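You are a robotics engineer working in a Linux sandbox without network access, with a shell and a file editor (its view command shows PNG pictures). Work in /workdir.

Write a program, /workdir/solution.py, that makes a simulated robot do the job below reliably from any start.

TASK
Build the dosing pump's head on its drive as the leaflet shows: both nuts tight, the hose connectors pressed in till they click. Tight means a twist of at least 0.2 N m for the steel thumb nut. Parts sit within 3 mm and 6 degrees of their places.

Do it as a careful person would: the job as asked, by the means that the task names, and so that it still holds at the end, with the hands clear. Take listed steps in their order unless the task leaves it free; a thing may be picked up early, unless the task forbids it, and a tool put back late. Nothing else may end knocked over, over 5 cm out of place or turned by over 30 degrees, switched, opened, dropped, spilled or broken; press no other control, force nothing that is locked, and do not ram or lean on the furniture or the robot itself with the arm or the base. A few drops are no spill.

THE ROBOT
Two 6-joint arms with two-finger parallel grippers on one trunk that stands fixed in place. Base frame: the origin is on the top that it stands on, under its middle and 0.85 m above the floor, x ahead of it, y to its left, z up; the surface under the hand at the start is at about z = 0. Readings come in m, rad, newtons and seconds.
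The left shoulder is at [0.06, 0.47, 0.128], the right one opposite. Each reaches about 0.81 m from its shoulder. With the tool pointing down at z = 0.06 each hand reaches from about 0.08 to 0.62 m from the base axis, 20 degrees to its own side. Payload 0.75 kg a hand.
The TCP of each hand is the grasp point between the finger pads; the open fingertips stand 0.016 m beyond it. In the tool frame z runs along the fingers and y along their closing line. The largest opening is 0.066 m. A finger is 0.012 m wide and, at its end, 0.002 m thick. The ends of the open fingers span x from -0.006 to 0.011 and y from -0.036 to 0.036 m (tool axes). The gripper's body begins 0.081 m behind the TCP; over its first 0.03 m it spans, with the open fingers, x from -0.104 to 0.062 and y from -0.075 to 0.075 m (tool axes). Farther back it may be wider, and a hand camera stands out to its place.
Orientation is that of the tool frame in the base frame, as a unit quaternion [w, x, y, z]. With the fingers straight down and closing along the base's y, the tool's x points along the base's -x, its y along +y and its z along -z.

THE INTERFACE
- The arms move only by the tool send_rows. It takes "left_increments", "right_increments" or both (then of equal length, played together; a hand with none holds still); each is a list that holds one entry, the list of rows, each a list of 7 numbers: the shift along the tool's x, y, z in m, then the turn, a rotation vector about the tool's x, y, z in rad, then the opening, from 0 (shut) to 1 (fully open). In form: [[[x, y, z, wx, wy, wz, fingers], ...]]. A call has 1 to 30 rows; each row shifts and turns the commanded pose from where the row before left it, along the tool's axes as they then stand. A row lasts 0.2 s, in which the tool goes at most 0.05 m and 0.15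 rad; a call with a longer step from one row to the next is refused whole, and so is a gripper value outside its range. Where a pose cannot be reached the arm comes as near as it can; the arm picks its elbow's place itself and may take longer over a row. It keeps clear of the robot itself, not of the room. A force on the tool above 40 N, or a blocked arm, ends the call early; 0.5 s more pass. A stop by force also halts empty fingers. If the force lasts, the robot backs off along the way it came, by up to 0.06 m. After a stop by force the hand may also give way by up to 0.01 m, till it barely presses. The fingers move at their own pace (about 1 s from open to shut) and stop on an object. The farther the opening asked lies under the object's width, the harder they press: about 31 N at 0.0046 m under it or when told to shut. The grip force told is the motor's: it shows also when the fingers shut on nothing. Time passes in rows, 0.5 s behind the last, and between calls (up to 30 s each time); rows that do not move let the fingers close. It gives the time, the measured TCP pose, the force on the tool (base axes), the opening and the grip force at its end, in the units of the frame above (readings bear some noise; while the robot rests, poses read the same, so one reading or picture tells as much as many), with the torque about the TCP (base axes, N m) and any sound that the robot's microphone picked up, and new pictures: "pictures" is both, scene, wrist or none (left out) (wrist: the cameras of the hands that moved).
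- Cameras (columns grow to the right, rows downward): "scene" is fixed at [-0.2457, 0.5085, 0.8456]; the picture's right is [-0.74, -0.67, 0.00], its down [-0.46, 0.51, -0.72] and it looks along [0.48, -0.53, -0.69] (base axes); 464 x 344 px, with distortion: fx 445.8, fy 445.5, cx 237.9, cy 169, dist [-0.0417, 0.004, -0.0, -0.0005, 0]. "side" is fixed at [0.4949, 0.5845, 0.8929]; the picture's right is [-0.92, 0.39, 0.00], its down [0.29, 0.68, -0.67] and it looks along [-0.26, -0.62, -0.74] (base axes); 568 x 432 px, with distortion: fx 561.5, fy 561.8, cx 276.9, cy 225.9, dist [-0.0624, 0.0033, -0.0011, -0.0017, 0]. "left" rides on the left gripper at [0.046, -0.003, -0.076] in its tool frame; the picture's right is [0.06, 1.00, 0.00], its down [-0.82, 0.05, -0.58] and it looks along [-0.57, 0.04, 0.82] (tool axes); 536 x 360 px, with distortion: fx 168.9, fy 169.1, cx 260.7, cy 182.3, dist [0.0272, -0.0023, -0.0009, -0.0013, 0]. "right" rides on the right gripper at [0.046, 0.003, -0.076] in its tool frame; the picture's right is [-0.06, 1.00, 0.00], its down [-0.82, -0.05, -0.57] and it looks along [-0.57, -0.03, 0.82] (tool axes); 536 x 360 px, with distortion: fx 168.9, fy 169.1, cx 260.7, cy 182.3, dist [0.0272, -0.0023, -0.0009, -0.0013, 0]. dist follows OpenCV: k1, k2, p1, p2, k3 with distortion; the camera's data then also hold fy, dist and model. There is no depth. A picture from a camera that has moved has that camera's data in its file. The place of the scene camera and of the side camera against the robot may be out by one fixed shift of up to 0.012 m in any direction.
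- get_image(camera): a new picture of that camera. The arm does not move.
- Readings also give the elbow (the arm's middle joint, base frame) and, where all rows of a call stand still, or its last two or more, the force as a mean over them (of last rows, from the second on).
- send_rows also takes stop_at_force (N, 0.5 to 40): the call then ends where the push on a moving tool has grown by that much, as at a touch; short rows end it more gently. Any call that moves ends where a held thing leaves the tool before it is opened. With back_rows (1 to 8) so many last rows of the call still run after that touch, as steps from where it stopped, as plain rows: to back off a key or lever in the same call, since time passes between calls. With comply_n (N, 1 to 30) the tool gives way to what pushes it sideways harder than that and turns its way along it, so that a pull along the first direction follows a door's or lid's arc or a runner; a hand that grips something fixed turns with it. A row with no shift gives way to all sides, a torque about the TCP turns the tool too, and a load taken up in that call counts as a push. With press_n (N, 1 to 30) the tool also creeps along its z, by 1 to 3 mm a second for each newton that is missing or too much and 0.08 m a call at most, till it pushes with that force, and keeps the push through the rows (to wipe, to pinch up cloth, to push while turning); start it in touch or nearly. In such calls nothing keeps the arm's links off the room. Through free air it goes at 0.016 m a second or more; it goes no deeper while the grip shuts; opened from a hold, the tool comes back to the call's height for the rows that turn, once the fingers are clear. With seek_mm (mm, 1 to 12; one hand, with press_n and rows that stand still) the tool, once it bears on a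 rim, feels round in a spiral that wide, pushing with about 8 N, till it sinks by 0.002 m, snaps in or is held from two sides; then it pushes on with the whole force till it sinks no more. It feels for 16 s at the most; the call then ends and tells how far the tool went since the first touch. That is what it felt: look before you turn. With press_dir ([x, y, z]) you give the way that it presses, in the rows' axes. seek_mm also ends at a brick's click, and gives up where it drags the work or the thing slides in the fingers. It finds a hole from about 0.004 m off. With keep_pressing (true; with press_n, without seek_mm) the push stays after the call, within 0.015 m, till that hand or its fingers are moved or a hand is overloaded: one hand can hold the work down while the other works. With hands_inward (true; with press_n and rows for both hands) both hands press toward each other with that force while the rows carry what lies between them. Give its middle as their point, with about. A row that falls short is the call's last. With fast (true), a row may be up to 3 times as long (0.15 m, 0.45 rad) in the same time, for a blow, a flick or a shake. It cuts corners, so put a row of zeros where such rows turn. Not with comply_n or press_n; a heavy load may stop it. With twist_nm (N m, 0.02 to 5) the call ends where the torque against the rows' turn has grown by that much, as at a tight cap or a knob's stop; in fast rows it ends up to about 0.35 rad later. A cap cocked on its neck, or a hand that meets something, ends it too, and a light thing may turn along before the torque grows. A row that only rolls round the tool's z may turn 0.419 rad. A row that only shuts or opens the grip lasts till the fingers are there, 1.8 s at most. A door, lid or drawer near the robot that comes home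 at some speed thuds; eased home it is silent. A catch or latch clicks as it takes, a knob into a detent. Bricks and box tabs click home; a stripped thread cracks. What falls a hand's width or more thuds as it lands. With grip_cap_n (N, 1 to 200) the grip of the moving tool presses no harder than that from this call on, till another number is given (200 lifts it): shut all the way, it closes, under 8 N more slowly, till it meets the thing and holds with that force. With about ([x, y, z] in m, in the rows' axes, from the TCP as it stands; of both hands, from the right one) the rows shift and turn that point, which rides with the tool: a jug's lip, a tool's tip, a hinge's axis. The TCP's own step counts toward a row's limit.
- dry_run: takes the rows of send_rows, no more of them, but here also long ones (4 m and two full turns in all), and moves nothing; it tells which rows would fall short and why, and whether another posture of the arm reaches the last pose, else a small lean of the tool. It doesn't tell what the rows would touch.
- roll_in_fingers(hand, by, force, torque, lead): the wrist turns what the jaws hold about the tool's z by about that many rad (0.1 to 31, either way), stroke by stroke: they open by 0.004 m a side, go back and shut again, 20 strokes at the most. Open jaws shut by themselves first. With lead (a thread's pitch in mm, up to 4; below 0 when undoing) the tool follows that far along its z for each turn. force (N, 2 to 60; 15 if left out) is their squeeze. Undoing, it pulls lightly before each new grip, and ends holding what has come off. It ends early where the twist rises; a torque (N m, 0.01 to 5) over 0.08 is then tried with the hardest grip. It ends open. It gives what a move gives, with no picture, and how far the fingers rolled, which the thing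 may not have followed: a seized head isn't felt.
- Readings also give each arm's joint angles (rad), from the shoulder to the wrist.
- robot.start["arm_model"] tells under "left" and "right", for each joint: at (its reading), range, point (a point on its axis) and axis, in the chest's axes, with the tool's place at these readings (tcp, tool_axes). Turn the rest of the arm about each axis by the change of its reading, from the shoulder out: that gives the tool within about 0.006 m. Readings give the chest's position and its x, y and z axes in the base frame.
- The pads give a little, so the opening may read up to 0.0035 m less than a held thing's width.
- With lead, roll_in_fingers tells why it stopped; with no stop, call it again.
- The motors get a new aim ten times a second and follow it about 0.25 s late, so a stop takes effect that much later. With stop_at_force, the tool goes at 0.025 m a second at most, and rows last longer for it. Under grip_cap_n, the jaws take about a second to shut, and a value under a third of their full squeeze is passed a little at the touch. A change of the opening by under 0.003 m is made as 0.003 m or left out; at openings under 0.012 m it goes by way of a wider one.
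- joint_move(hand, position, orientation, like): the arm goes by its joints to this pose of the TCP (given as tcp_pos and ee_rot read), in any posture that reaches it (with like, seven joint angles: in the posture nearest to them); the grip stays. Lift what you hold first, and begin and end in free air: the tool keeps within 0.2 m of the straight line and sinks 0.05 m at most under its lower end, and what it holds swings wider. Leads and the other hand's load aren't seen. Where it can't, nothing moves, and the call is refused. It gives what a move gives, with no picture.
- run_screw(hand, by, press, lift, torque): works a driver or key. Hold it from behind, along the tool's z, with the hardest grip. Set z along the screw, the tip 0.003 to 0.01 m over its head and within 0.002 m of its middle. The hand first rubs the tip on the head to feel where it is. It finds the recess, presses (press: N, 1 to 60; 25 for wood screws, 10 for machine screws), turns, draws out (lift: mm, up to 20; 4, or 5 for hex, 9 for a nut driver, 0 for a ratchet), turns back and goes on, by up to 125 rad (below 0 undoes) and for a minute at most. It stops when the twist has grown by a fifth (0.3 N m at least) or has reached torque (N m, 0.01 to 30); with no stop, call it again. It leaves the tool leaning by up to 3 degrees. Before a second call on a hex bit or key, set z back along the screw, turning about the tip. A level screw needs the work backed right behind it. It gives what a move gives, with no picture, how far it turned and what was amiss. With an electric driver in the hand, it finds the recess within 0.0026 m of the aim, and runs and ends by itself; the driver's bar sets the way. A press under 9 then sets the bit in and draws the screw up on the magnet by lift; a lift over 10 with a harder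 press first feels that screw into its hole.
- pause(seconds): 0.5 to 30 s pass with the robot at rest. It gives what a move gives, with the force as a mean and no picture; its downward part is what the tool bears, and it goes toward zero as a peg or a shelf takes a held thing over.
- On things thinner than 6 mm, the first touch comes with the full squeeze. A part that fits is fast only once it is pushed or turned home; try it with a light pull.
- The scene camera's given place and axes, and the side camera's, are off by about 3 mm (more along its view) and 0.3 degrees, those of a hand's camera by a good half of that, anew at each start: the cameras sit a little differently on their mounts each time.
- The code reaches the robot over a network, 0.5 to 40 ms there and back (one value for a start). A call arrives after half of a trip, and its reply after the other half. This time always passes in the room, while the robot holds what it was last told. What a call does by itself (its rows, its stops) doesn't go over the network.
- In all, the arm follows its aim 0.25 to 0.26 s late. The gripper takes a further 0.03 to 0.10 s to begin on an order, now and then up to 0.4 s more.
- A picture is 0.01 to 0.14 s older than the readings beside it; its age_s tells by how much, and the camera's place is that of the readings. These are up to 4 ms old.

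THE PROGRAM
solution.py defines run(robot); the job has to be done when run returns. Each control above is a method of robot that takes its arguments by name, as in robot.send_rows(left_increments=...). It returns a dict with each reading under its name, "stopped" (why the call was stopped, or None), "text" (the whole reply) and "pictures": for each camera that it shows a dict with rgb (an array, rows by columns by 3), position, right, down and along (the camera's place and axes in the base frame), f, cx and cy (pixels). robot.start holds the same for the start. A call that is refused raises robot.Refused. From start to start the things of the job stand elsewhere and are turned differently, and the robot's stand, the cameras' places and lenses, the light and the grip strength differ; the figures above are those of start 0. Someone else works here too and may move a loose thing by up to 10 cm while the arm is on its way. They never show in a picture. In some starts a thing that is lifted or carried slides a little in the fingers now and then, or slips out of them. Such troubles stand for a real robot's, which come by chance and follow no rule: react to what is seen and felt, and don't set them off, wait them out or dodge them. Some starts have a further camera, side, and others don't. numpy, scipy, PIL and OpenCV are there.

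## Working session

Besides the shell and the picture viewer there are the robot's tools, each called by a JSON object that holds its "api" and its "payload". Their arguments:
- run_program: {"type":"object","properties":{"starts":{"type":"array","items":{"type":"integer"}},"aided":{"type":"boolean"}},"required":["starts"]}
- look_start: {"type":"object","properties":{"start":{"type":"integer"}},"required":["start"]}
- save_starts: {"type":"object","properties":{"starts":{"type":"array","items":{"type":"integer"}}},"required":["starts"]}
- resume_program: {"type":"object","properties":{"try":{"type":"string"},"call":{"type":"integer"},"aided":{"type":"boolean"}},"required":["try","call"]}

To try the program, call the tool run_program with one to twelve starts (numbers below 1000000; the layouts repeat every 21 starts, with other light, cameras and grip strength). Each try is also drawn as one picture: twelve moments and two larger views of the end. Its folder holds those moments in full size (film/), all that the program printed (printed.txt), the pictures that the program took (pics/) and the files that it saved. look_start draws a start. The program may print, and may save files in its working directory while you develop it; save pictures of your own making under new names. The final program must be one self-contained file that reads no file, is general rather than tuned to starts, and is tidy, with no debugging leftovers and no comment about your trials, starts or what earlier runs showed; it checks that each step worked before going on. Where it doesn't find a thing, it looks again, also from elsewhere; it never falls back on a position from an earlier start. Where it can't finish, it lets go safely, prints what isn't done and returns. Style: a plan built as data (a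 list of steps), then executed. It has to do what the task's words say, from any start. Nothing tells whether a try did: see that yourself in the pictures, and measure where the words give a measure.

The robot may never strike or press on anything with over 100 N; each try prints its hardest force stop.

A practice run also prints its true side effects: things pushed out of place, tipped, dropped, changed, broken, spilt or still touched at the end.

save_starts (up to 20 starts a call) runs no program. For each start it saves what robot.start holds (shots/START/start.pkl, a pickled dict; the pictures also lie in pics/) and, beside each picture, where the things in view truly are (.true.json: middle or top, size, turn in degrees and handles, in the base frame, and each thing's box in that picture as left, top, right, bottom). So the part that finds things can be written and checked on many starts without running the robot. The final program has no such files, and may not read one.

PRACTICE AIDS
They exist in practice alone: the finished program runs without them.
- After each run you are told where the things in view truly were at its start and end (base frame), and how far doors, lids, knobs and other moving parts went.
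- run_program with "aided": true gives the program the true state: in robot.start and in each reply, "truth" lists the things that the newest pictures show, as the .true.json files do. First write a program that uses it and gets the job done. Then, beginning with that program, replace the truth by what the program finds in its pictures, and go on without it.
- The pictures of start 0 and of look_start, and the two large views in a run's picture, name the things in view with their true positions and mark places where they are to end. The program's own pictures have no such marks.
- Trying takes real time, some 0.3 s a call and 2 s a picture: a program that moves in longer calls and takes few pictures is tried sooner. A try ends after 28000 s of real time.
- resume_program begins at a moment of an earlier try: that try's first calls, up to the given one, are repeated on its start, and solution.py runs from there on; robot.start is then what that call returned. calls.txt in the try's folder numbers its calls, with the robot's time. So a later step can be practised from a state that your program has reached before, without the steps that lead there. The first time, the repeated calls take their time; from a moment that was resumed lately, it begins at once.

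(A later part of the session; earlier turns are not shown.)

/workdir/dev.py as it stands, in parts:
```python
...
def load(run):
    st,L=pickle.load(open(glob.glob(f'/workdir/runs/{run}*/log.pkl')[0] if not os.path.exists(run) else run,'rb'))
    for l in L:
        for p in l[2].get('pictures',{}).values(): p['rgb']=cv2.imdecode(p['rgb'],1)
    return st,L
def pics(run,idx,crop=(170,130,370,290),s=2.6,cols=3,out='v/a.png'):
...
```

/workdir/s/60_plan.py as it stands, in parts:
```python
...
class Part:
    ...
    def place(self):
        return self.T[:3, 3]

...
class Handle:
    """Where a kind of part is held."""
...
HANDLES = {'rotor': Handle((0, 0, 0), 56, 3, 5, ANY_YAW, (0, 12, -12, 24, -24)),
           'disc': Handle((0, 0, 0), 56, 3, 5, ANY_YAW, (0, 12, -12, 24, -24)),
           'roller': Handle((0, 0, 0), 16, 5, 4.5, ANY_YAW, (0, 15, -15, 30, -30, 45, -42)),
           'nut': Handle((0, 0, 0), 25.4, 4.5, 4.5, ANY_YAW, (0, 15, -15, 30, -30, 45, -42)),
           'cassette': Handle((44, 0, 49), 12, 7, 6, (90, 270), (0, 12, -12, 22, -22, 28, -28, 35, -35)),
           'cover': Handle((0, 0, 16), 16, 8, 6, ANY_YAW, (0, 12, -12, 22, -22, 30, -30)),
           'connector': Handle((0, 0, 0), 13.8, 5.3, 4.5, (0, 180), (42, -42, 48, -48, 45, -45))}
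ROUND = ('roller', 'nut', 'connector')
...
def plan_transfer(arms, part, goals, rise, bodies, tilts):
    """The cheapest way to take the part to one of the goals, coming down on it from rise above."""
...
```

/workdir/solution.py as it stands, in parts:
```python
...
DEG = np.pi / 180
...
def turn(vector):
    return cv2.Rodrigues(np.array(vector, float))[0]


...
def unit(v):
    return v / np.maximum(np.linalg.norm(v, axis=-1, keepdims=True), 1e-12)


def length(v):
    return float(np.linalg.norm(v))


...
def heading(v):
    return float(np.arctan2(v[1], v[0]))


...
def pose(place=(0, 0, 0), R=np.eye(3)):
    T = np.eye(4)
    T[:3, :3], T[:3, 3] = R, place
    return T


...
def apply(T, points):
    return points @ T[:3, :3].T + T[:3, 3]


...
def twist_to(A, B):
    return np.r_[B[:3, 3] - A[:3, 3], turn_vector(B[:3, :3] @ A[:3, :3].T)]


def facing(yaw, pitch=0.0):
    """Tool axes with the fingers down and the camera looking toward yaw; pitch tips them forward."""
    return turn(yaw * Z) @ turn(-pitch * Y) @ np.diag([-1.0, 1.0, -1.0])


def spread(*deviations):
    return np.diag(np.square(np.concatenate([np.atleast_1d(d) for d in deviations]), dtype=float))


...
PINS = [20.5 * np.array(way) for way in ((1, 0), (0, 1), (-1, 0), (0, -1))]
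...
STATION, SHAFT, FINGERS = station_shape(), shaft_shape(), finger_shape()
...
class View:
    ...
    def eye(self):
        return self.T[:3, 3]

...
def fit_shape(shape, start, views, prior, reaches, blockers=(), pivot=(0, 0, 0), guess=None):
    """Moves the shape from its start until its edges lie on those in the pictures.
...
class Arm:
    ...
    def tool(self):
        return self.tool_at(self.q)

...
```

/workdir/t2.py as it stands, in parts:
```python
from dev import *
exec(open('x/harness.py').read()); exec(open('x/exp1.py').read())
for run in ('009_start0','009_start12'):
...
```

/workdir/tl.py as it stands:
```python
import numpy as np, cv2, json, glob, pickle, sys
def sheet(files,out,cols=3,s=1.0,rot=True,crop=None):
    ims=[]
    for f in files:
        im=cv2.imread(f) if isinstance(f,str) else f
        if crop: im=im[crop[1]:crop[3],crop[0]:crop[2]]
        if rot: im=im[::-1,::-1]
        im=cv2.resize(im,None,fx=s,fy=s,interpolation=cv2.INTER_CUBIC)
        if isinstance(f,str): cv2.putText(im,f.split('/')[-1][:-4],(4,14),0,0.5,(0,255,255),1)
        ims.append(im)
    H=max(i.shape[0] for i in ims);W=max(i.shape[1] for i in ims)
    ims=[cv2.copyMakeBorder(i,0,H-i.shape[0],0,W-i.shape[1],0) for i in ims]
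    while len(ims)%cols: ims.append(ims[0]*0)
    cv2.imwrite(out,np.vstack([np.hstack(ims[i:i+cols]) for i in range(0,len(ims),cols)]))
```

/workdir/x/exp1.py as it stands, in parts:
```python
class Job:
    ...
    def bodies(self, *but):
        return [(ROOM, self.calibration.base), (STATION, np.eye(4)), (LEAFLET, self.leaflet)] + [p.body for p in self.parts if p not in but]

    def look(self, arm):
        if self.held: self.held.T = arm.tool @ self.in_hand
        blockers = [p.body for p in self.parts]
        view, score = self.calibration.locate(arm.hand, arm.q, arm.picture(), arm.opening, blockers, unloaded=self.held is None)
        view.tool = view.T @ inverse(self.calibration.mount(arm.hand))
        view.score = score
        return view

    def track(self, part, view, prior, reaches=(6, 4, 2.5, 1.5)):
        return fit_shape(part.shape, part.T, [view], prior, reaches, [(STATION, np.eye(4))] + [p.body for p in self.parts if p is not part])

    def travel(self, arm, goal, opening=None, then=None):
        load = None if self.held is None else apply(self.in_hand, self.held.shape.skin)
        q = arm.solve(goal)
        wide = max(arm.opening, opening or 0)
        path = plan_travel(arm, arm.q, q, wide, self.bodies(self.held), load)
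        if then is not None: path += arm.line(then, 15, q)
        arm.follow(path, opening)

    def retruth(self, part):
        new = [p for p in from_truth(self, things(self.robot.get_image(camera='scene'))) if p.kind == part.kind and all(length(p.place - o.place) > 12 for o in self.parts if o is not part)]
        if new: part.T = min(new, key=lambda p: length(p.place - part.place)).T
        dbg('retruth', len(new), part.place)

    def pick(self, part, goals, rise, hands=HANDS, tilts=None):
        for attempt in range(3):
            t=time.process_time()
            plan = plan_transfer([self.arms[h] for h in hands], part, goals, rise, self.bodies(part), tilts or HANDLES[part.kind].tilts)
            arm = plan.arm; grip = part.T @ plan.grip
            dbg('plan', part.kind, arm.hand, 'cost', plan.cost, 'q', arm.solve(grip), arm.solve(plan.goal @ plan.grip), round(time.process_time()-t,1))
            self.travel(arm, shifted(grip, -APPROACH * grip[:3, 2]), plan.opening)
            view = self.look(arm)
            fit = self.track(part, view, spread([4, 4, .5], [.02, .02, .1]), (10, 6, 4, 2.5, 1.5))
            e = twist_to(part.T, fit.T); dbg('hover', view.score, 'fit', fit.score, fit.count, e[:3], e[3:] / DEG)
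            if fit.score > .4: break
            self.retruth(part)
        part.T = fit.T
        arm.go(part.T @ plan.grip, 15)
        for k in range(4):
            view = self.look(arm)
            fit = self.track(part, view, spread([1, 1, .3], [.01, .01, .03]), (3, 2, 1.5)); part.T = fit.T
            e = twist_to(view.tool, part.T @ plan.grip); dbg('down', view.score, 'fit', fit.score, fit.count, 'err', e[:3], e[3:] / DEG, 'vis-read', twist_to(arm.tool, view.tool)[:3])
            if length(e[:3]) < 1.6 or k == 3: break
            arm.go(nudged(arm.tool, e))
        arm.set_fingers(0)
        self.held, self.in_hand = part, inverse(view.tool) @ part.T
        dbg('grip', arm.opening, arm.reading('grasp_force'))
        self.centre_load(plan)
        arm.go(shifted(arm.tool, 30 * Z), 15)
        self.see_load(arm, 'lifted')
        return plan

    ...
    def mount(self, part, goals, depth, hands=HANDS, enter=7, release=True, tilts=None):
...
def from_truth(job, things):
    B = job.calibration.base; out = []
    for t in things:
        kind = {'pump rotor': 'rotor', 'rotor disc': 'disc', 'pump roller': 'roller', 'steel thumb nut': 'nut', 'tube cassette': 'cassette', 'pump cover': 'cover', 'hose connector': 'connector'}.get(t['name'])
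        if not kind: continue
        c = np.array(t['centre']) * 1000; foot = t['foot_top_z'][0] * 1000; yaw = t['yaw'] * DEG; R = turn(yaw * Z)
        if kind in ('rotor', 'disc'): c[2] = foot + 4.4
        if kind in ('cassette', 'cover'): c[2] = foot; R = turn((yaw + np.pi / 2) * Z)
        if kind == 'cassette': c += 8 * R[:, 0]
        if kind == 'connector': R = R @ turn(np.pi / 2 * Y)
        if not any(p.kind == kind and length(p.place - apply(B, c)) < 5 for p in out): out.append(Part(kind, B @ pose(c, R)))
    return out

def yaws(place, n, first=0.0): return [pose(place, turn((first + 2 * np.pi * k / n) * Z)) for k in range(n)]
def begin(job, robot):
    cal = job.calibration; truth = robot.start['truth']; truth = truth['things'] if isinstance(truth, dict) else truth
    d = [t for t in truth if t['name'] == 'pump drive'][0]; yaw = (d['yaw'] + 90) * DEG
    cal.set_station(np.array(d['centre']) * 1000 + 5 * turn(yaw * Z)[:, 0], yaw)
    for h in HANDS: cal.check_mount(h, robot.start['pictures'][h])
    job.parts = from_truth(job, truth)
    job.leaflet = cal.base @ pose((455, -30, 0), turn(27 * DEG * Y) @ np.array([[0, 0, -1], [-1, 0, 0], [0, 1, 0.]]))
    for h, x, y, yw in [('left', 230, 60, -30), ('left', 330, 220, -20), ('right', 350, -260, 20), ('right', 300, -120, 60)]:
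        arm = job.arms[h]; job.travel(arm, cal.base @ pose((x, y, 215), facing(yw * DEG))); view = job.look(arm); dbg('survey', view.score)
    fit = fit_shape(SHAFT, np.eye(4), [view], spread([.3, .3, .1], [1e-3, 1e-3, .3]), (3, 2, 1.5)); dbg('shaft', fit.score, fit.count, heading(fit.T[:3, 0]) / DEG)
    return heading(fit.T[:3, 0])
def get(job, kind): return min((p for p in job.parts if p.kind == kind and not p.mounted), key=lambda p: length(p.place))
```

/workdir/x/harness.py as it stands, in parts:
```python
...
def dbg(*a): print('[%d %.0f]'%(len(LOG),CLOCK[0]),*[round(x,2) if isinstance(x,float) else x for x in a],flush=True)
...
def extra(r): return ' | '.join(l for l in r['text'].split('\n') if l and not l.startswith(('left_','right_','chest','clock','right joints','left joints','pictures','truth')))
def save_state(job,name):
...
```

View /workdir/v/a.png

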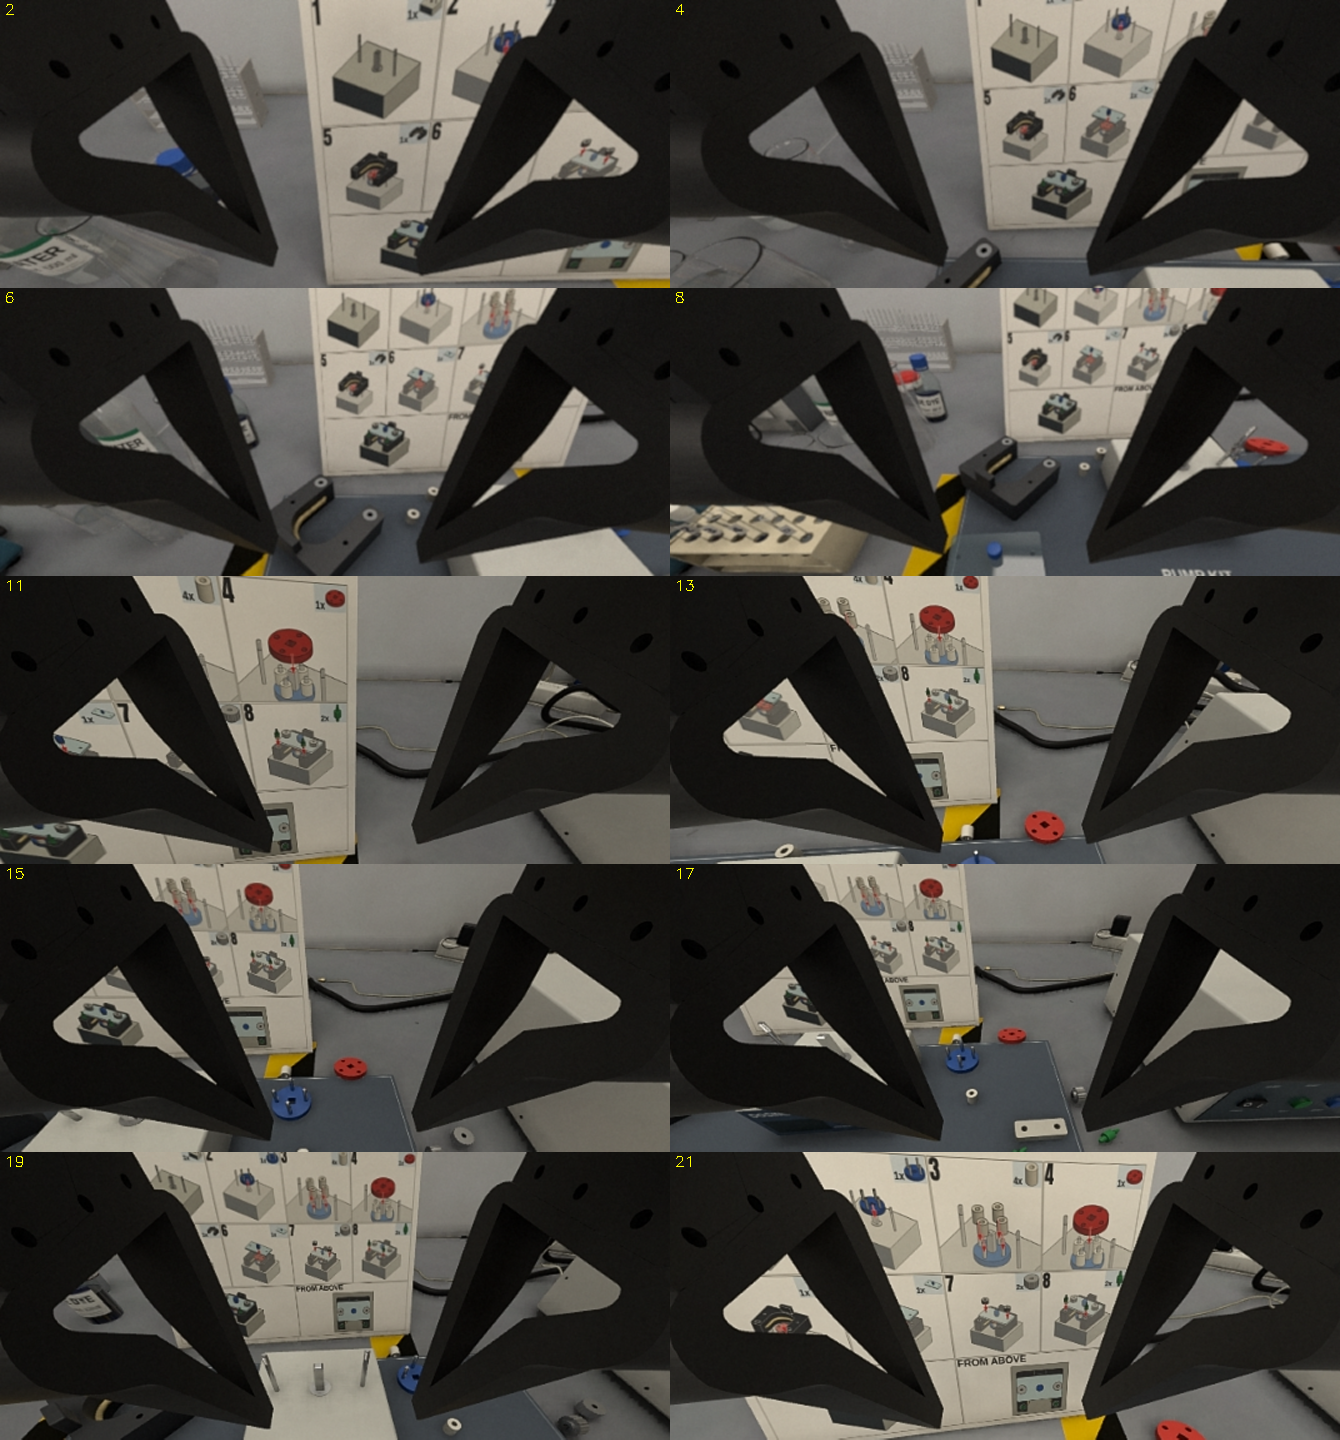

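```bash
cd /workdir; python - <<'E'
from dev import *
pics('010_start14',[2,4,6,8,11,13,15,17,19,21],crop=(0,180,536,360),s=1.4,cols=2)
E
```

```text
(no output)
```

View /workdir/v/a.png

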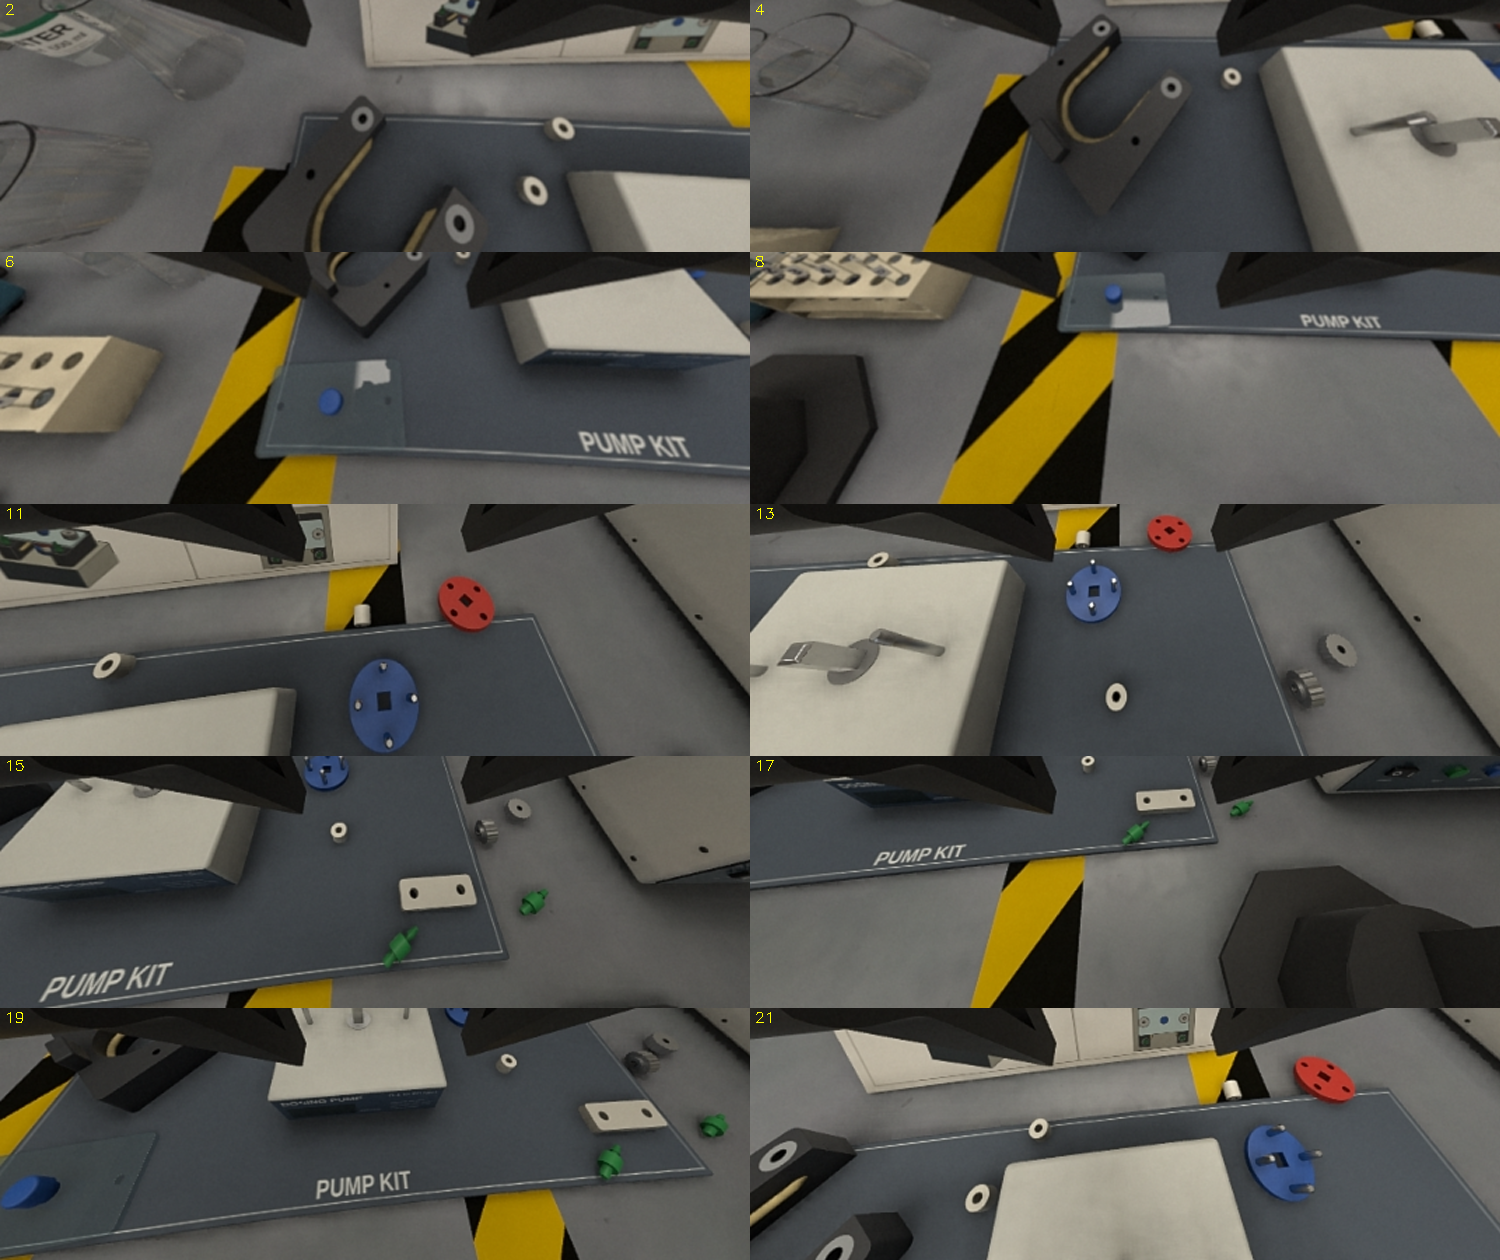

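```bash
cd /workdir; python - <<'E'
import re
s=open('x/exp1.py').read()
s=s.replace("(455, -30, 0)","(461 if abs(d['centre'][1]+.087)<.001 and d['centre'][0]<.324 else 487, -28, 0)")
s=s.replace("        if kind == 'connector': R = R","        if kind in ('nut','roller') and 10 < t['tilt'] < 170: R = R @ turn(t['tilt'] * DEG * Y)\n        if kind == 'connector': R = R")
s=s.replace("""            e = twist_to(part.T, fit.T); dbg('hover'""","""            if part.kind == 'connector':
                fits = [fit_shape(part.shape, part.T @ pose(R=turn(a * X)), [view], spread([4, 4, 1], [.1, .1, .1]), (8, 6, 4, 2.5, 1.5), [(STATION, np.eye(4))]) for a in (0, np.pi)]
                dbg('ends', [f.score for f in fits]); fit = max(fits, key=lambda f: f.score)
                if fit is fits[1] and fit.score > .4:
                    part.T = upright_roll(fit.T); continue
                fit.T = upright_roll(fit.T)
            e = twist_to(part.T, fit.T); dbg('hover'""")
s=s.replace("""            t=time.process_time()
""","""            t=time.process_time()
            if part.kind == 'connector': part.T = upright_roll(part.T)
""")
s=s.replace("""            arm = plan.arm; grip =""","""            arm = plan.arm; self.park(arm); grip =""")
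s=s.replace("""    def retruth(""","""    def park(self, busy):
        for h, arm in self.arms.items():
            goal = self.calibration.base @ pose((330, 330 if h == 'left' else -380, 250), facing(0))
            if arm is not busy and length(arm.tool[:3, 3] - goal[:3, 3]) > 30: self.travel(arm, goal)

    def retruth(""")
s+='''
def upright_roll(T):
    z = T[:3, 2]; y = unit(np.cross(Z, z)); return pose(T[:3, 3], np.c_[np.cross(y, z), y, z])
def choose(job, kind, goalsets, rise, tilts=None, flat=True):
    best = None
    for part in [p for p in job.parts if p.kind == kind and not p.mounted and (not flat or p.tilt < .3)]:
        for i, goals in enumerate(goalsets):
            plan = plan_transfer(list(job.arms.values()), part, goals, rise, job.bodies(part), tilts or HANDLES[kind].tilts)
            if plan and (not best or plan.cost < best[0].cost): best = plan, part, i
            if plan: break
    return best[1], best[2]
'''
open('x/exp1.py','w').write(s)
s=open('s/60_plan.py').read()
s=s.replace("'connector': Handle((0, 0, 0), 13.8, 5.3, 4.5, (0, 180), (42, -42, 48, -48, 45, -45))}","'connector': Handle((0, 0, 0), 13.8, 5.3, 4.5, (0, 180), (42, -42, 48, -48, 45, -45))}")
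open('s/60_plan.py','w').write(s)
E
cat > x/m1.py <<'E'
def main(robot):
    job = Job(robot); shaft = begin(job, robot)
    rotor = get(job, 'rotor'); job.mount(rotor, yaws((0, 0, 75.4), 4, 0), 38); save_state(job, 'rotor')
    pins = [yaws((*apply(rotor.T, np.r_[pin, 0])[:2], 88.3), 24, heading(rotor.T[:3, 0])) for pin in PINS]
    while pins:
        part, i = choose(job, 'roller', pins, 49.2); job.mount(part, pins.pop(i), 25.2)
    save_state(job, 'rollers')
    job.mount(get(job, 'disc'), yaws((0, 0, 101.2), 4, heading(rotor.T[:3, 0])), 12.2, enter=9); save_state(job, 'disc')
    for kind, goals, depth in (('cassette', yaws((0, 0, 70), 1), 56), ('cover', yaws((0, 0, 109), 2), 17)):
        job.mount(get(job, kind), goals, depth); save_state(job, kind)
    goals = yaws((0, -49, 121), 24); nut, _ = choose(job, 'nut', [goals], 37, (0,))
    arm, seat = job.mount(nut, goals, 13, ['right'], enter=3, release=False, tilts=(0,)); save_state(job, 'nut')
    for k in range(5):
        arm.reply = robot.roll_in_fingers(hand='right', by=25, lead=1.0, torque=0.3); dbg('roll', extra(arm.reply), arm.tool[:3, 3], arm.opening)
        job.held = None; view = job.look(arm); fit = job.track(nut, view, spread([1, 1, 4], [.02] * 3)); nut.T = fit.T; dbg('nut', fit.score, nut.place, 'tool', view.tool[:3, 3])
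        if nut.place[2] < 121.7: break
    save_state(job, 'turned')
E
cat s/[0-9]*.py x/harness.py x/exp1.py x/m1.py > solution.py
cat > t1.py <<'E'
from dev import *
exec(open('x/harness.py').read()); exec(open('x/exp1.py').read())
for n in sys.argv[1:]:
  st,L=load(f'010_start{n}')
  class R: start=st
  job=Job(R); job.travel=lambda *a,**k: (_ for _ in ()).throw(StopIteration)
  try: begin(job,R)
  except Exception as e: pass
  for kind,goals,rise in (('rotor',yaws((0,0,75.4),4),62),('roller',yaws((20.5,0,88.3),24),50),('disc',yaws((0,0,101.2),4),36),('cassette',yaws((0,0,70),1),80),('cover',yaws((0,0,109),2),41),('nut',yaws((0,-49,121),24),37),('connector',yaws((-52,46,117),24),34)):
    out=[]
    for part in [p for p in job.parts if p.kind==kind]:
      if kind=='connector': part.T=upright_roll(part.T)
      t=time.time(); plan=plan_transfer(list(job.arms.values()),part,goals,rise,job.bodies(part),HANDLES[kind].tilts)
      out.append('%s %s %.1fs'%(part.place.round(),plan and '%s %.1f'%(plan.arm.hand,plan.cost),time.time()-t))
    print(n,kind,' | '.join(out))
E
python t1.py 4 9 12 0
```

```text
4 rotor [  78. -128.   12.] right 2.5 1.5s
4 roller [  22. -222.   17.] right 2.1 2.0s | [135.  31.   9.] right 4.4 1.4s | [ -10. -109.   17.] right 3.5 1.8s | [ -13. -289.   17.] right 2.0 1.9s
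4 disc [  82. -228.   12.] right 1.8 1.7s
4 cassette [ 70. 229.   8.] left 4.4 0.2s
4 cover [-143.  230.    8.] right 2.7 3.1s
4 nut [-165.  -99.    8.] right 1.9 1.2s | [-153.   59.   11.] None 0.1s
4 connector [ -56. -276.   15.] right 8.1 0.2s | [ -59. -232.   15.] None 0.0s
9 rotor [ 156. -277.    4.] right 2.6 1.7s
9 roller [  57. -106.   17.] right 2.8 1.7s | [ 157. -216.    9.] right 2.5 1.8s | [ -28. -137.   17.] right 2.2 1.8s | [136. -48.   9.] right 4.5 1.3s
9 disc [  59. -161.   12.] right 1.8 1.5s
9 cassette [ 74. 207.   8.] left 4.2 0.2s
9 cover [-79. 147.   8.] right 2.2 3.4s
9 nut [-168.  -39.    8.] right 1.8 1.5s | [-107.   12.   16.] right 3.3 2.2s
9 connector [-96.  58.  15.] None 0.0s | [-142. -122.   15.] right 5.3 0.9s
12 rotor [  70. -138.   12.] right 2.5 1.5s
12 roller [145. -54.   9.] right 3.2 1.5s | [ 162. -295.    9.] right 2.1 1.6s | [ 148. -117.    9.] right 3.1 1.7s | [  -3. -261.   17.] right 2.1 2.1s
12 disc [  77. -249.   12.] right 1.9 1.7s
12 cassette [ 75. 178.   8.] right 3.5 0.3s
12 cover [-135.  211.    8.] right 3.4 2.9s
12 nut [-140.   84.   16.] right 1.7 1.9s | [  17. -372.    8.] right 1.8 1.5s
12 connector [-123. -326.    8.] None 0.0s | [-101. -179.   15.] right 5.6 0.6s
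0 rotor [  41. -142.   12.] right 2.8 1.5s
0 roller [-27. 116.  17.] right 4.4 1.3s | [ 57. 103.  17.] right 4.7 1.3s | [ 159. -218.    9.] right 2.9 1.8s | [ 160. -183.    9.] right 4.1 1.5s
0 disc [  63. -252.   12.] right 1.9 1.6s
0 cassette [ 35. 200.   8.] right 3.4 0.2s
0 cover [-151.  236.    0.] left 5.1 1.2s
0 nut [-129.   98.   16.] right 1.7 2.0s | [ -46. -186.   16.] right 1.7 1.6s
0 connector [ -54. -111.   15.] right 5.5 0.9s | [ -63. -376.    7.] None 0.0s
```

{"api": "run_program", "payload": {"starts": [4,9,12], "aided": true}}

```text
start 4: the program ran to its end; ended at 205 s after 174 calls; force stops 0; side effects: none; picture: runs/011_start4/film.png
truly, at the start (base frame, m): pump drive middle [0.325, -0.09, 0.067], turned -90.0 degrees; pump rotor middle [0.408, -0.218, 0.025], turned 14.0 degrees; pump roller middle [0.352, -0.312, 0.017], turned -118.0 degrees; pump roller middle [0.465, -0.059, 0.009], turned 25.0 degrees; pump roller middle [0.32, -0.199, 0.017], turned -160.0 degrees; pump roller middle [0.317, -0.379, 0.017], turned -136.0 degrees; rotor disc middle [0.412, -0.318, 0.013], turned 85.0 degrees; tube cassette middle [0.393, 0.135, 0.038], turned -62.0 degrees; pump cover middle [0.187, 0.14, 0.021], turned 60.0 degrees; steel thumb nut middle [0.165, -0.189, 0.008], turned 145.0 degrees; hose connector middle [0.274, -0.366, 0.015], turned -4.0 degrees; steel thumb nut middle [0.177, -0.031, 0.011], turned 126.0 degrees; hose connector middle [0.271, -0.322, 0.015], turned 25.0 degrees; water bottle cap middle [0.52, 0.49, 0.164], turned -85.0 degrees; small beaker middle [0.39, 0.495, 0.034], turned -120.0 degrees; lab beaker middle [0.38, 0.39, 0.048], turned -70.0 degrees
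truly, at the end (base frame, m): pump drive middle [0.325, -0.09, 0.067], turned -90.0 degrees; pump rotor middle [0.33, -0.09, 0.088], turned 0.0 degrees; pump roller middle [0.33, -0.07, 0.089], turned -119.0 degrees; pump roller middle [0.33, -0.111, 0.089], turned 59.0 degrees; pump roller middle [0.309, -0.09, 0.089], turned 136.0 degrees; pump roller middle [0.35, -0.09, 0.089], turned -134.0 degrees; rotor disc middle [0.33, -0.09, 0.102], turned 91.0 degrees; tube cassette middle [0.322, -0.09, 0.1], turned -90.0 degrees; pump cover middle [0.187, 0.14, 0.021], turned 60.0 degrees; steel thumb nut middle [0.165, -0.189, 0.008], turned 145.0 degrees; hose connector middle [0.274, -0.366, 0.015], turned -4.0 degrees; steel thumb nut middle [0.177, -0.03, 0.011], turned 126.0 degrees; hose connector middle [0.271, -0.322, 0.015], turned 25.0 degrees; tube stopper middle [0.221, 0.457, 0.107], turned -93.0 degrees; lab beaker middle [0.38, 0.39, 0.048], turned -70.0 degrees; blank tube middle [0.222, 0.377, 0.055], turned -90.0 degrees
 -0.26] vis-read [0. 0. 0.]
[158 181] down 0.0 fit 0.74 118 err [-0.12 -0.98  1.26] [-0.08  0.01  0.08] vis-read [0. 0. 0.]
[159 182] grip 11.5 33.2
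[161 184] lifted st 0.99 fit 0.73 115 slip [ 1.15  0.3  -0.1 ] [-0.3   0.38  0.23] vis-read [-0.51 -0.03  0.02] at [ 68.9  233.41  30.87] tilt 1.19
[163 187] over st 1.0 fit 0.76 115 slip [ 0.05 -0.12  0.09] [0.05 0.07 0.02] vis-read [-0.76 -0.29  0.36] at [ -4.39  -1.64 139.27] tilt 0.71
[163 187]    err [ 4.39  1.64 -9.27] [0.55 0.44 0.68]
[165 188] over st 0.88 fit 0.76 115 slip [ 0.04  0.02 -0.06] [ 0.08  0.02 -0.  ] vis-read [-1.15 -0.88 -0.09] at [  0.18   0.49 122.53] tilt 0.99
[165 188]    err [-0.18 -0.49  7.47] [-0.79 -0.6  -0.03]
[166 189] lowered F [13.8, -19.4, -0.3] lag [  1.9  -43.79  -2.15   8.64  -4.47  -5.58]
[167 189] low st 0.89 fit 0.77 115 slip [-0.05 -0.04  0.02] [-0.04 -0.02  0.  ] vis-read [-1.08 -0.77 -0.72] at [  0.    -0.08 114.33] tilt 0.35
[167 189]    left [-0.    0.08  4.67] [-0.34 -0.07 -0.11]
[168 191] lowered F [-1.5, 1.4, 3.1] lag [-5.09 -8.41  4.51 11.11 -9.98 -9.09]
[169 191] low st 1.0 fit 0.84 101 slip [ 0.23 -0.14 -0.25] [0.28 0.17 0.13] vis-read [-1.71 -0.4   0.59] at [-0.38  0.33 70.61] tilt 0.32
[169 191]    left [ 0.38 -0.33 -0.61] [-0.23  0.23  0.12]
[172 195] released 0.94 [-0.23  0.22 70.8 ] tilt 0.19 yaw 0.18
[172 195] == state cassette call 172
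[173 202] plan cover right cost 2.94 q [1.36 0.95 0.68 0.02 1.29 0.08] [ 0.87  0.29  1.5   0.21  1.22 -0.99] 3.4
Traceback (most recent call last):
  File "solution.py", line 1045, in run
    try: main(r)
         ~~~~^^^
  File "solution.py", line 1234, in main
    job.mount(get(job, kind), goals, depth); save_state(job, kind)
    ~~~~~~~~~^^^^^^^^^^^^^^^^^^^^^^^^^^^^^^
  File "solution.py", line 1170, in mount
    plan = self.pick(part, goals, depth + 24, hands, tilts); arm = plan.arm
  File "solution.py", line 1098, in pick
    self.travel(arm, shifted(grip, -APPROACH * grip[:3, 2]), plan.opening)
    ~~~~~~~~~~~^^^^^^^^^^^^^^^^^^^^^^^^^^^^^^^^^^^^^^^^^^^^^^^^^^^^^^^^^^^
  File "solution.py", line 1079, in travel
    arm.follow(path, opening)
    ~~~~~~~~~~^^^^^^^^^^^^^^^
  File "solution.py", line 767, in follow
    self.send(rows[first:first + 30])
    ~~~~~~~~~^^^^^^^^^^^^^^^^^^^^^^^^
  File "solution.py", line 790, in send
    raise Failed(f'the {self.hand} arm was stopped ({self.reply["stopped"] or "out of reach"})')
<run_path>.Failed: the right arm was stopped (out of reach)
real 451 in calls 400 pictures 78 83

start 9: the program ran to its end; ended at 259 s after 227 calls; force stops 0; side effects: none; picture: runs/011_start9/film.png
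truly, at the start (base frame, m): pump drive middle [0.325, -0.09, 0.067], turned -90.0 degrees; pump rotor middle [0.486, -0.367, 0.017], turned -171.0 degrees; pump roller middle [0.387, -0.196, 0.017], turned 125.0 degrees; pump roller middle [0.487, -0.306, 0.009], turned 89.0 degrees; pump roller middle [0.302, -0.227, 0.017], turned 35.0 degrees; pump roller middle [0.466, -0.138, 0.009], turned -16.0 degrees; rotor disc middle [0.389, -0.251, 0.013], turned -1.0 degrees; tube cassette middle [0.396, 0.116, 0.038], turned -85.0 degrees; pump cover middle [0.251, 0.057, 0.021], turned 17.0 degrees; steel thumb nut middle [0.162, -0.129, 0.008], turned 24.0 degrees; hose connector middle [0.234, -0.032, 0.015], turned 82.0 degrees; steel thumb nut middle [0.223, -0.078, 0.016], turned -3.0 degrees; hose connector middle [0.188, -0.212, 0.015], turned 159.0 degrees; water bottle cap middle [0.52, 0.49, 0.164], turned -85.0 degrees; small beaker middle [0.39, 0.495, 0.034], turned -120.0 degrees; lab beaker middle [0.38, 0.39, 0.048], turned -70.0 degrees
truly, at the end (base frame, m): pump drive middle [0.325, -0.09, 0.067], turned -90.0 degrees; pump rotor middle [0.33, -0.09, 0.088], turned 179.0 degrees; pump roller middle [0.351, -0.09, 0.089], turned -155.0 degrees; pump roller middle [0.31, -0.089, 0.089], turned 90.0 degrees; pump roller middle [0.33, -0.11, 0.089], turned 44.0 degrees; pump roller middle [0.37, -0.047, 0.077], turned -65.0 degrees; rotor disc middle [0.331, -0.09, 0.102], turned -1.0 degrees; tube cassette middle [0.322, -0.09, 0.112], turned -90.0 degrees; pump cover middle [0.33, -0.09, 0.135], turned 90.0 degrees; steel thumb nut middle [0.162, -0.129, 0.008], turned 24.0 degrees; hose connector middle [0.234, -0.032, 0.015], turned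 82.0 degrees; steel thumb nut middle [0.223, -0.078, 0.016], turned -3.0 degrees; hose connector middle [0.189, -0.212, 0.015], turned 159.0 degrees; pump kit board middle [0.31, -0.09, 0.01], turned -90.0 degrees; tube stopper middle [0.221, 0.457, 0.107], turned -93.0 degrees; lab beaker middle [0.38, 0.39, 0.048], turned -70.0 degrees
42
[210 248] over st 0.62 fit 0.51 50 slip [-0.39  0.22 -0.21] [-0.57 -1.08 -0.86] vis-read [-0.04  0.25 -0.31] at [  1.74  -0.7  128.38] tilt 1.25
[210 248]    err [-1.74  0.7   1.62] [ 0.7  -1.03 -1.12]
[212 250] over st 0.64 fit 0.6 48 slip [-0.04 -0.09  0.16] [-0.14 -0.48  0.23] vis-read [-0.06  0.1   0.2 ] at [ -0.87   1.11 131.75] tilt 0.46
[212 250]    err [ 0.87 -1.11 -1.75] [-0.07 -0.45 -0.33]
[214 250] over st 0.63 fit 0.6 48 slip [ 0.05 -0.15  0.01] [ 0.23  0.33 -0.13] vis-read [ 0.17 -0.21 -0.44] at [ -0.75  -0.04 129.79] tilt 0.49
[214 250]    err [0.75 0.04 0.21] [-0.07  0.48  0.06]
[215 252] lowered F [-2.3, -2.5, 11.6] lag [ -7.09   4.7    7.31   4.14 -11.39  -7.1 ]
[216 252] low st 0.62 fit 0.76 69 slip [ 0.66  0.28 -0.36] [-0.71  1.56  1.28] vis-read [ 0.27 -0.07 -0.14] at [ -0.14   0.79 126.28] tilt 1.76
[216 252]    left [ 0.14 -0.79 -7.28] [0.57 1.66 1.39]
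[218 253] again st 0.66 fit 0.69 69 slip [-0.02 -0.08 -0.03] [-0.01  0.16  0.  ] vis-read [ 0.01 -0.22 -0.78] at [ -0.12  -0.16 131.15] tilt 0.11
[219 254] lowered F [1.7, 3.8, 10.4] lag [-2.29 -1.71  6.44  2.06 -8.79 -2.56]
[220 254] low st 0.61 fit 0.51 48 slip [-0.45  0.26 -0.05] [-0.19 -1.28 -0.29] vis-read [ 0.17 -0.36 -0.87] at [  0.47   0.1  122.27] tilt 1.01
[220 254]    left [-0.47 -0.1  -3.27] [-0.3  -0.97 -0.33]
[221 256] lowered F [-2.0, -2.2, 19.2] lag [  1.82  11.57  16.66   1.15 -20.44   4.14]
[222 256] low st 0.6 fit 0.55 42 slip [-0.28  0.32 -0.18] [-0.78 -1.07 -0.5 ] vis-read [ 0.5  -0.32 -0.55] at [  0.84   0.68 122.07] tilt 0.41
[222 256]    left [ -0.84  -0.68 -13.07] [-0.14 -0.39 -0.67]
[223 257] lowered F [-1.1, -2.7, 22.0] lag [  3.2   13.62  13.41   2.45 -15.37   8.66]
[224 257] low st 0.59 fit 0.54 43 slip [-0.04  0.17  0.17] [-0.56  0.14  0.12] vis-read [ 0.19 -0.31 -0.37] at [  1.44   0.49 121.62] tilt 0.92
[224 257]    left [ -1.44  -0.49 -12.62] [-0.18  0.91 -0.28]
[227 259] released 0.49 [  1.     0.35 123.57] tilt 0.62 yaw -179.74
[227 259] == state cover call 227
Traceback (most recent call last):
  File "solution.py", line 1045, in run
    try: main(r)
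         ~~~~^^^
  File "solution.py", line 1235, in main
    goals = yaws((0, -49, 121), 24); nut, _ = choose(job, 'nut', [goals], 37, (0,))
                                              ~~~~~~^^^^^^^^^^^^^^^^^^^^^^^^^^^^^^^
  File "solution.py", line 1224, in choose
    return best[1], best[2]
           ~~~~^^^
TypeError: 'NoneType' object is not subscriptable
real 656 in calls 606 pictures 104 107

start 12: the program ran to its end; ended at 89 s after 67 calls; force stops 1, the hardest at 40 N; side effects: none; picture: runs/011_start12/film.png
truly, at the start (base frame, m): pump drive middle [0.31, -0.058, 0.067], turned -92.0 degrees; pump rotor middle [0.38, -0.199, 0.025], turned -169.0 degrees; pump roller middle [0.458, -0.117, 0.009], turned -28.0 degrees; pump roller middle [0.467, -0.359, 0.009], turned 155.0 degrees; pump roller middle [0.459, -0.18, 0.009], turned 10.0 degrees; pump roller middle [0.303, -0.319, 0.017], turned -71.0 degrees; rotor disc middle [0.383, -0.31, 0.013], turned 101.0 degrees; tube cassette middle [0.389, 0.12, 0.038], turned -115.0 degrees; pump cover middle [0.187, 0.157, 0.021], turned -154.0 degrees; steel thumb nut middle [0.178, 0.031, 0.016], turned 124.0 degrees; hose connector middle [0.181, -0.38, 0.008], turned -129.0 degrees; steel thumb nut middle [0.319, -0.431, 0.008], turned 126.0 degrees; hose connector middle [0.208, -0.234, 0.015], turned -36.0 degrees; water bottle cap middle [0.52, 0.49, 0.164], turned -85.0 degrees; small beaker middle [0.39, 0.495, 0.034], turned -120.0 degrees; lab beaker middle [0.38, 0.39, 0.048], turned -70.0 degrees
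truly, at the end (base frame, m): pump drive middle [0.31, -0.058, 0.067], turned -92.0 degrees; pump rotor middle [0.315, -0.059, 0.088], turned 178.0 degrees; pump roller middle [0.461, 0.009, 0.007], turned -9.0 degrees; pump roller middle [0.294, -0.058, 0.089], turned 150.0 degrees; pump roller middle [0.459, -0.18, 0.009], turned 10.0 degrees; pump roller middle [0.303, -0.319, 0.017], turned -71.0 degrees; rotor disc middle [0.383, -0.31, 0.013], turned 101.0 degrees; tube cassette middle [0.389, 0.12, 0.038], turned -115.0 degrees; pump cover middle [0.187, 0.157, 0.021], turned -154.0 degrees; steel thumb nut middle [0.178, 0.031, 0.016], turned 124.0 degrees; hose connector middle [0.181, -0.38, 0.008], turned -129.0 degrees; steel thumb nut middle [0.319, -0.431, 0.008], turned 126.0 degrees; hose connector middle [0.208, -0.234, 0.015], turned -36.0 degrees; pump kit board middle [0.295, -0.058, 0.01], turned -92.0 degrees; pump leaflet middle [0.598, -0.019, 0.133], turned -92.0 degrees; tube stopper middle [0.22, 0.457, 0.107], turned -95.0 degrees
t [-21.1   -0.53 106.8 ] tilt 0.34
[44 59]    left [ 0.6   0.37 -0.3 ] [-0.27 -0.21 -0.02]
[45 60] lowered F [-1.2, -2.7, 5.7] lag [ 5.39 -1.14 -3.24 -6.61 -3.88  2.4 ]
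[46 60] low st 0.95 fit 0.64 20 slip [ 0.02  0.02 -0.  ] [ 0.01 -0.4   0.  ] vis-read [0.52 0.38 0.71] at [-21.08  -0.37  89.2 ] tilt 0.32
[46 60]    left [ 0.58  0.21 -0.9 ] [-0.14  0.29  0.11]
[49 63] released 0.92 [-21.26  -0.18  88.94] tilt 0.27 yaw 151.01
[49 63] plan roller right cost 4.36 q [ 0.7   0.58  1.45  0.05  0.9  -0.17] [ 0.9   0.29  1.63  0.19  1.05 -0.74] 1.9
[51 76] hover 0.0 fit 0.0 57 [-0.02  0.02  0.  ] [0. 0. 0.]
[52 76] retruth 1 [127.01  12.81   9.  ]
[52 76] plan roller right cost 4.4 q [ 0.76  0.72  1.19  0.18  1.06 -0.67] [ 0.9   0.29  1.63  0.19  1.05 -0.74] 2.2
[54 80] hover 0.0 fit 0.22 57 [2.61 0.64 0.01] [ 0.01 -0.03 -0.  ]
[55 80] retruth 1 [127.01  12.81   9.  ]
[55 80] plan roller right cost 4.4 q [ 0.76  0.72  1.19  0.18  1.06 -0.67] [ 0.9   0.29  1.63  0.19  1.05 -0.74] 2.1
[57 83] hover 0.0 fit 0.15 57 [-1.73  0.09 -0.01] [-0.03  0.01 -0.  ]
[58 83] retruth 1 [127.01  12.81   9.  ]
[60 85] down 0.0 fit 0.07 56 err [ -2.96  -1.13 -10.96] [-0.83  0.88  0.2 ] vis-read [ 0.  0. -0.]
[62 86] down 0.0 fit 0.09 52 err [ -3.54  -1.41 -11.13] [-0.99  1.04  0.23] vis-read [ 0.  0. -0.]
[64 86] down 0.0 fit 0.07 55 err [ -3.23  -1.54 -11.17] [-1.06  0.99  0.16] vis-read [ 0.  0. -0.]
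[66 88] down 0.0 fit 0.07 53 err [ -3.39  -1.09 -11.35] [-0.92  0.95  0.2 ] vis-read [ 0.  0. -0.]
Traceback (most recent call last):
  File "solution.py", line 1045, in run
    try: main(r)
         ~~~~^^^
  File "solution.py", line 1230, in main
    part, i = choose(job, 'roller', pins, 49.2); job.mount(part, pins.pop(i), 25.2)
                                                 ~~~~~~~~~^^^^^^^^^^^^^^^^^^^^^^^^^
  File "solution.py", line 1170, in mount
    plan = self.pick(part, goals, depth + 24, hands, tilts); arm = plan.arm
  File "solution.py", line 1118, in pick
    arm.set_fingers(0)
    ~~~~~~~~~~~~~~~^^^
  File "solution.py", line 797, in set_fingers
    self.send([[0] * 6])
    ~~~~~~~~~^^^^^^^^^^^
  File "solution.py", line 790, in send
    raise Failed(f'the {self.hand} arm was stopped ({self.reply["stopped"] or "out of reach"})')
<run_path>.Failed: the right arm was stopped (stopped in row 1 (right hand): the force on the tool passed its limit at 40 N (the readings are from after the stop); the commanded pose is now the measured one)
real 198 in calls 165 pictures 32 32
```

```bash
cd /workdir; grep -n "plan roller" runs/011_start9/printed.txt | cut -c1-150; awk '/plan roller/{n++} n==4' runs/011_start9/printed.txt | head -32 | cut -c1-200
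```

```text
28:[33 34] plan roller right cost 4.19 q [ 0.37  0.5   1.57 -0.04  1.09  0.39] [ 0.99  0.39  1.46 -0.04  1.31  1.02] 2.8
44:[51 64] plan roller right cost 4.42 q [ 0.69  0.06  2.24  0.24  0.67 -0.92] [ 0.85  0.24  1.71  0.16  1.01 -0.78] 3.1
75:[87 102] plan roller right cost 5.3 q [0.57 0.36 1.79 0.28 0.97 1.61] [0.83 0.6  1.13 0.16 1.6  0.84] 2.4
96:[111 132] plan roller right cost 6.71 q [ 0.8   0.72  1.2  -0.32  1.26 -1.45] [ 1.04  0.68  0.99 -0.17  1.72 -0.51] 1.4
[111 132] plan roller right cost 6.71 q [ 0.8   0.72  1.2  -0.32  1.26 -1.45] [ 1.04  0.68  0.99 -0.17  1.72 -0.51] 1.4
[113 140] hover 0.0 fit 0.99 34 [ 1.06  2.69 -0.04] [ 0.13  0.12 -0.  ]
[115 141] down 0.0 fit 0.85 48 err [ 0.22 -0.02  0.25] [-0.1  -0.22  0.37] vis-read [-0.  0. -0.]
[116 142] grip 14.2 34.1
[118 144] lifted st 0.0 fit 0.84 29 slip [-0.49  0.02 -0.06] [-0.06 -0.42 -0.05] vis-read [-0.  0. -0.] at [137.38 -44.69  39.72] tilt 0.67
[120 147] over st 0.9 fit 0.67 29 slip [ 0.1  -0.08 -0.  ] [-0.22  0.17 -0.17] vis-read [-0.08 -0.8  -1.  ] at [ -2.24  19.6  119.91] tilt 0.04
[120 147]    err [ 2.9   0.98 -2.41] [-0.03 -0.02 -0.  ]
[122 148] over st 0.87 fit 0.81 29 slip [-0.05 -0.04 -0.01] [-0.29  0.18 -0.22] vis-read [-0.28 -0.93 -1.44] at [  2.1   18.85 114.34] tilt 0.78
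[122 148]    err [-1.43  1.74  3.16] [ 0.6  -0.49 -0.  ]
[124 149] over st 0.9 fit 0.69 29 slip [-0.07 -0.05 -0.  ] [-0.31  0.65 -0.23] vis-read [-1.12 -0.57 -0.93] at [ -1.9   21.9  114.99] tilt 0.72
[124 149]    err [ 2.57 -1.31  2.51] [ 0.67 -0.25 -0.  ]
[126 150] over st 0.89 fit 0.69 30 slip [ 0.1  -0.01 -0.02] [-0.15 -0.6  -0.1 ] vis-read [-0.73 -0.69 -0.83] at [  1.2   19.47 116.91] tilt 0.37
[126 150]    err [-0.53  1.12  0.59] [-0.29 -0.23  0.  ]
[127 151] lowered F [-0.4, 1.7, 11.5] lag [ 0.98  0.23 12.5   2.01 -5.13  1.13]
[128 151] low st 0.89 fit 0.74 30 slip [-0.05  0.03  0.  ] [-0.12 -0.09 -0.09] vis-read [-0.22 -0.43 -0.89] at [  2.37  22.93 112.58] tilt 0.89
[128 151]    left [-1.71 -2.34 -6.08] [-0.64  0.62  0.08]
[130 152] again st 0.9 fit 0.65 30 slip [ 0.12  0.03 -0.04] [-0.03 -0.55 -0.02] vis-read [-0.95 -0.44 -0.77] at [  1.97  21.58 116.51] tilt 0.95
[131 153] lowered F [1.9, 4.5, 11.2] lag [ -0.23  -3.78  19.89  -1.62 -14.09   9.3 ]
[132 153] low st 0.89 fit 0.66 30 slip [-0.03  0.    0.03] [-0.1  -0.01 -0.08] vis-read [-0.39 -0.61 -1.07] at [  1.12  22.87 112.52] tilt 0.45
[132 153]    left [-0.46 -2.28 -6.02] [-0.32  0.31 -0.44]
[134 154] again st 0.89 fit 0.69 30 slip [-0.05 -0.    0.04] [0.04 0.3  0.03] vis-read [-0.96 -0.48 -0.91] at [  1.63  20.23 120.37] tilt 0.17
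[135 156] lowered F [8.3, 13.5, 6.8] lag [ -3.14 -26.27  11.11   2.27 -10.23   1.18]
[136 156] low st 0.89 fit 0.69 30 slip [ 0.03 -0.   -0.06] [-0.1  -0.12 -0.07] vis-read [-0.78 -0.19 -1.73] at [ -1.4   23.51 112.8 ] tilt 0.68
[136 156]    left [ 2.07 -2.92 -6.3 ] [-0.61  0.29 -0.25]
[138 157] again st 0.89 fit 0.69 30 slip [-0.02  0.02 -0.01] [0.05 0.22 0.03] vis-read [-0.9  -0.73 -0.57] at [  0.32  20.57 117.13] tilt 0.29
[139 176] seek the right tool went since the first touch: [0.0007, 0.0006, -0.0005]
[140 176] sought st 0.74 fit 0.86 16 slip [-0.16  0.    0.07] [-0.02  0.61 -0.03] vis-read [-0.43 -0.92 -0.35] at [ 2.26 21.92 87.49] tilt 0.5
[141 177] lowered F [-2.2, 12.3, 9.5] lag [ -0.93 -35.27   1.28   0.74   4.02   7.97]
[142 177] low st 0.71 fit 0.7 16 slip [-0.03  0.04  0.13] [0.04 0.56 0.02] vis-read [-0.43 -1.14  0.2 ] at [ 2.45 21.14 88.15] tilt 0.21
[142 177]    left [-1.79 -0.55  0.15] [ 0.12  0.17 -0.14]
[145 180] released 0.0 [ 2.45 21.14 88.15] tilt 0.21 yaw -60.49
[145 180] == state rollers call 145
```

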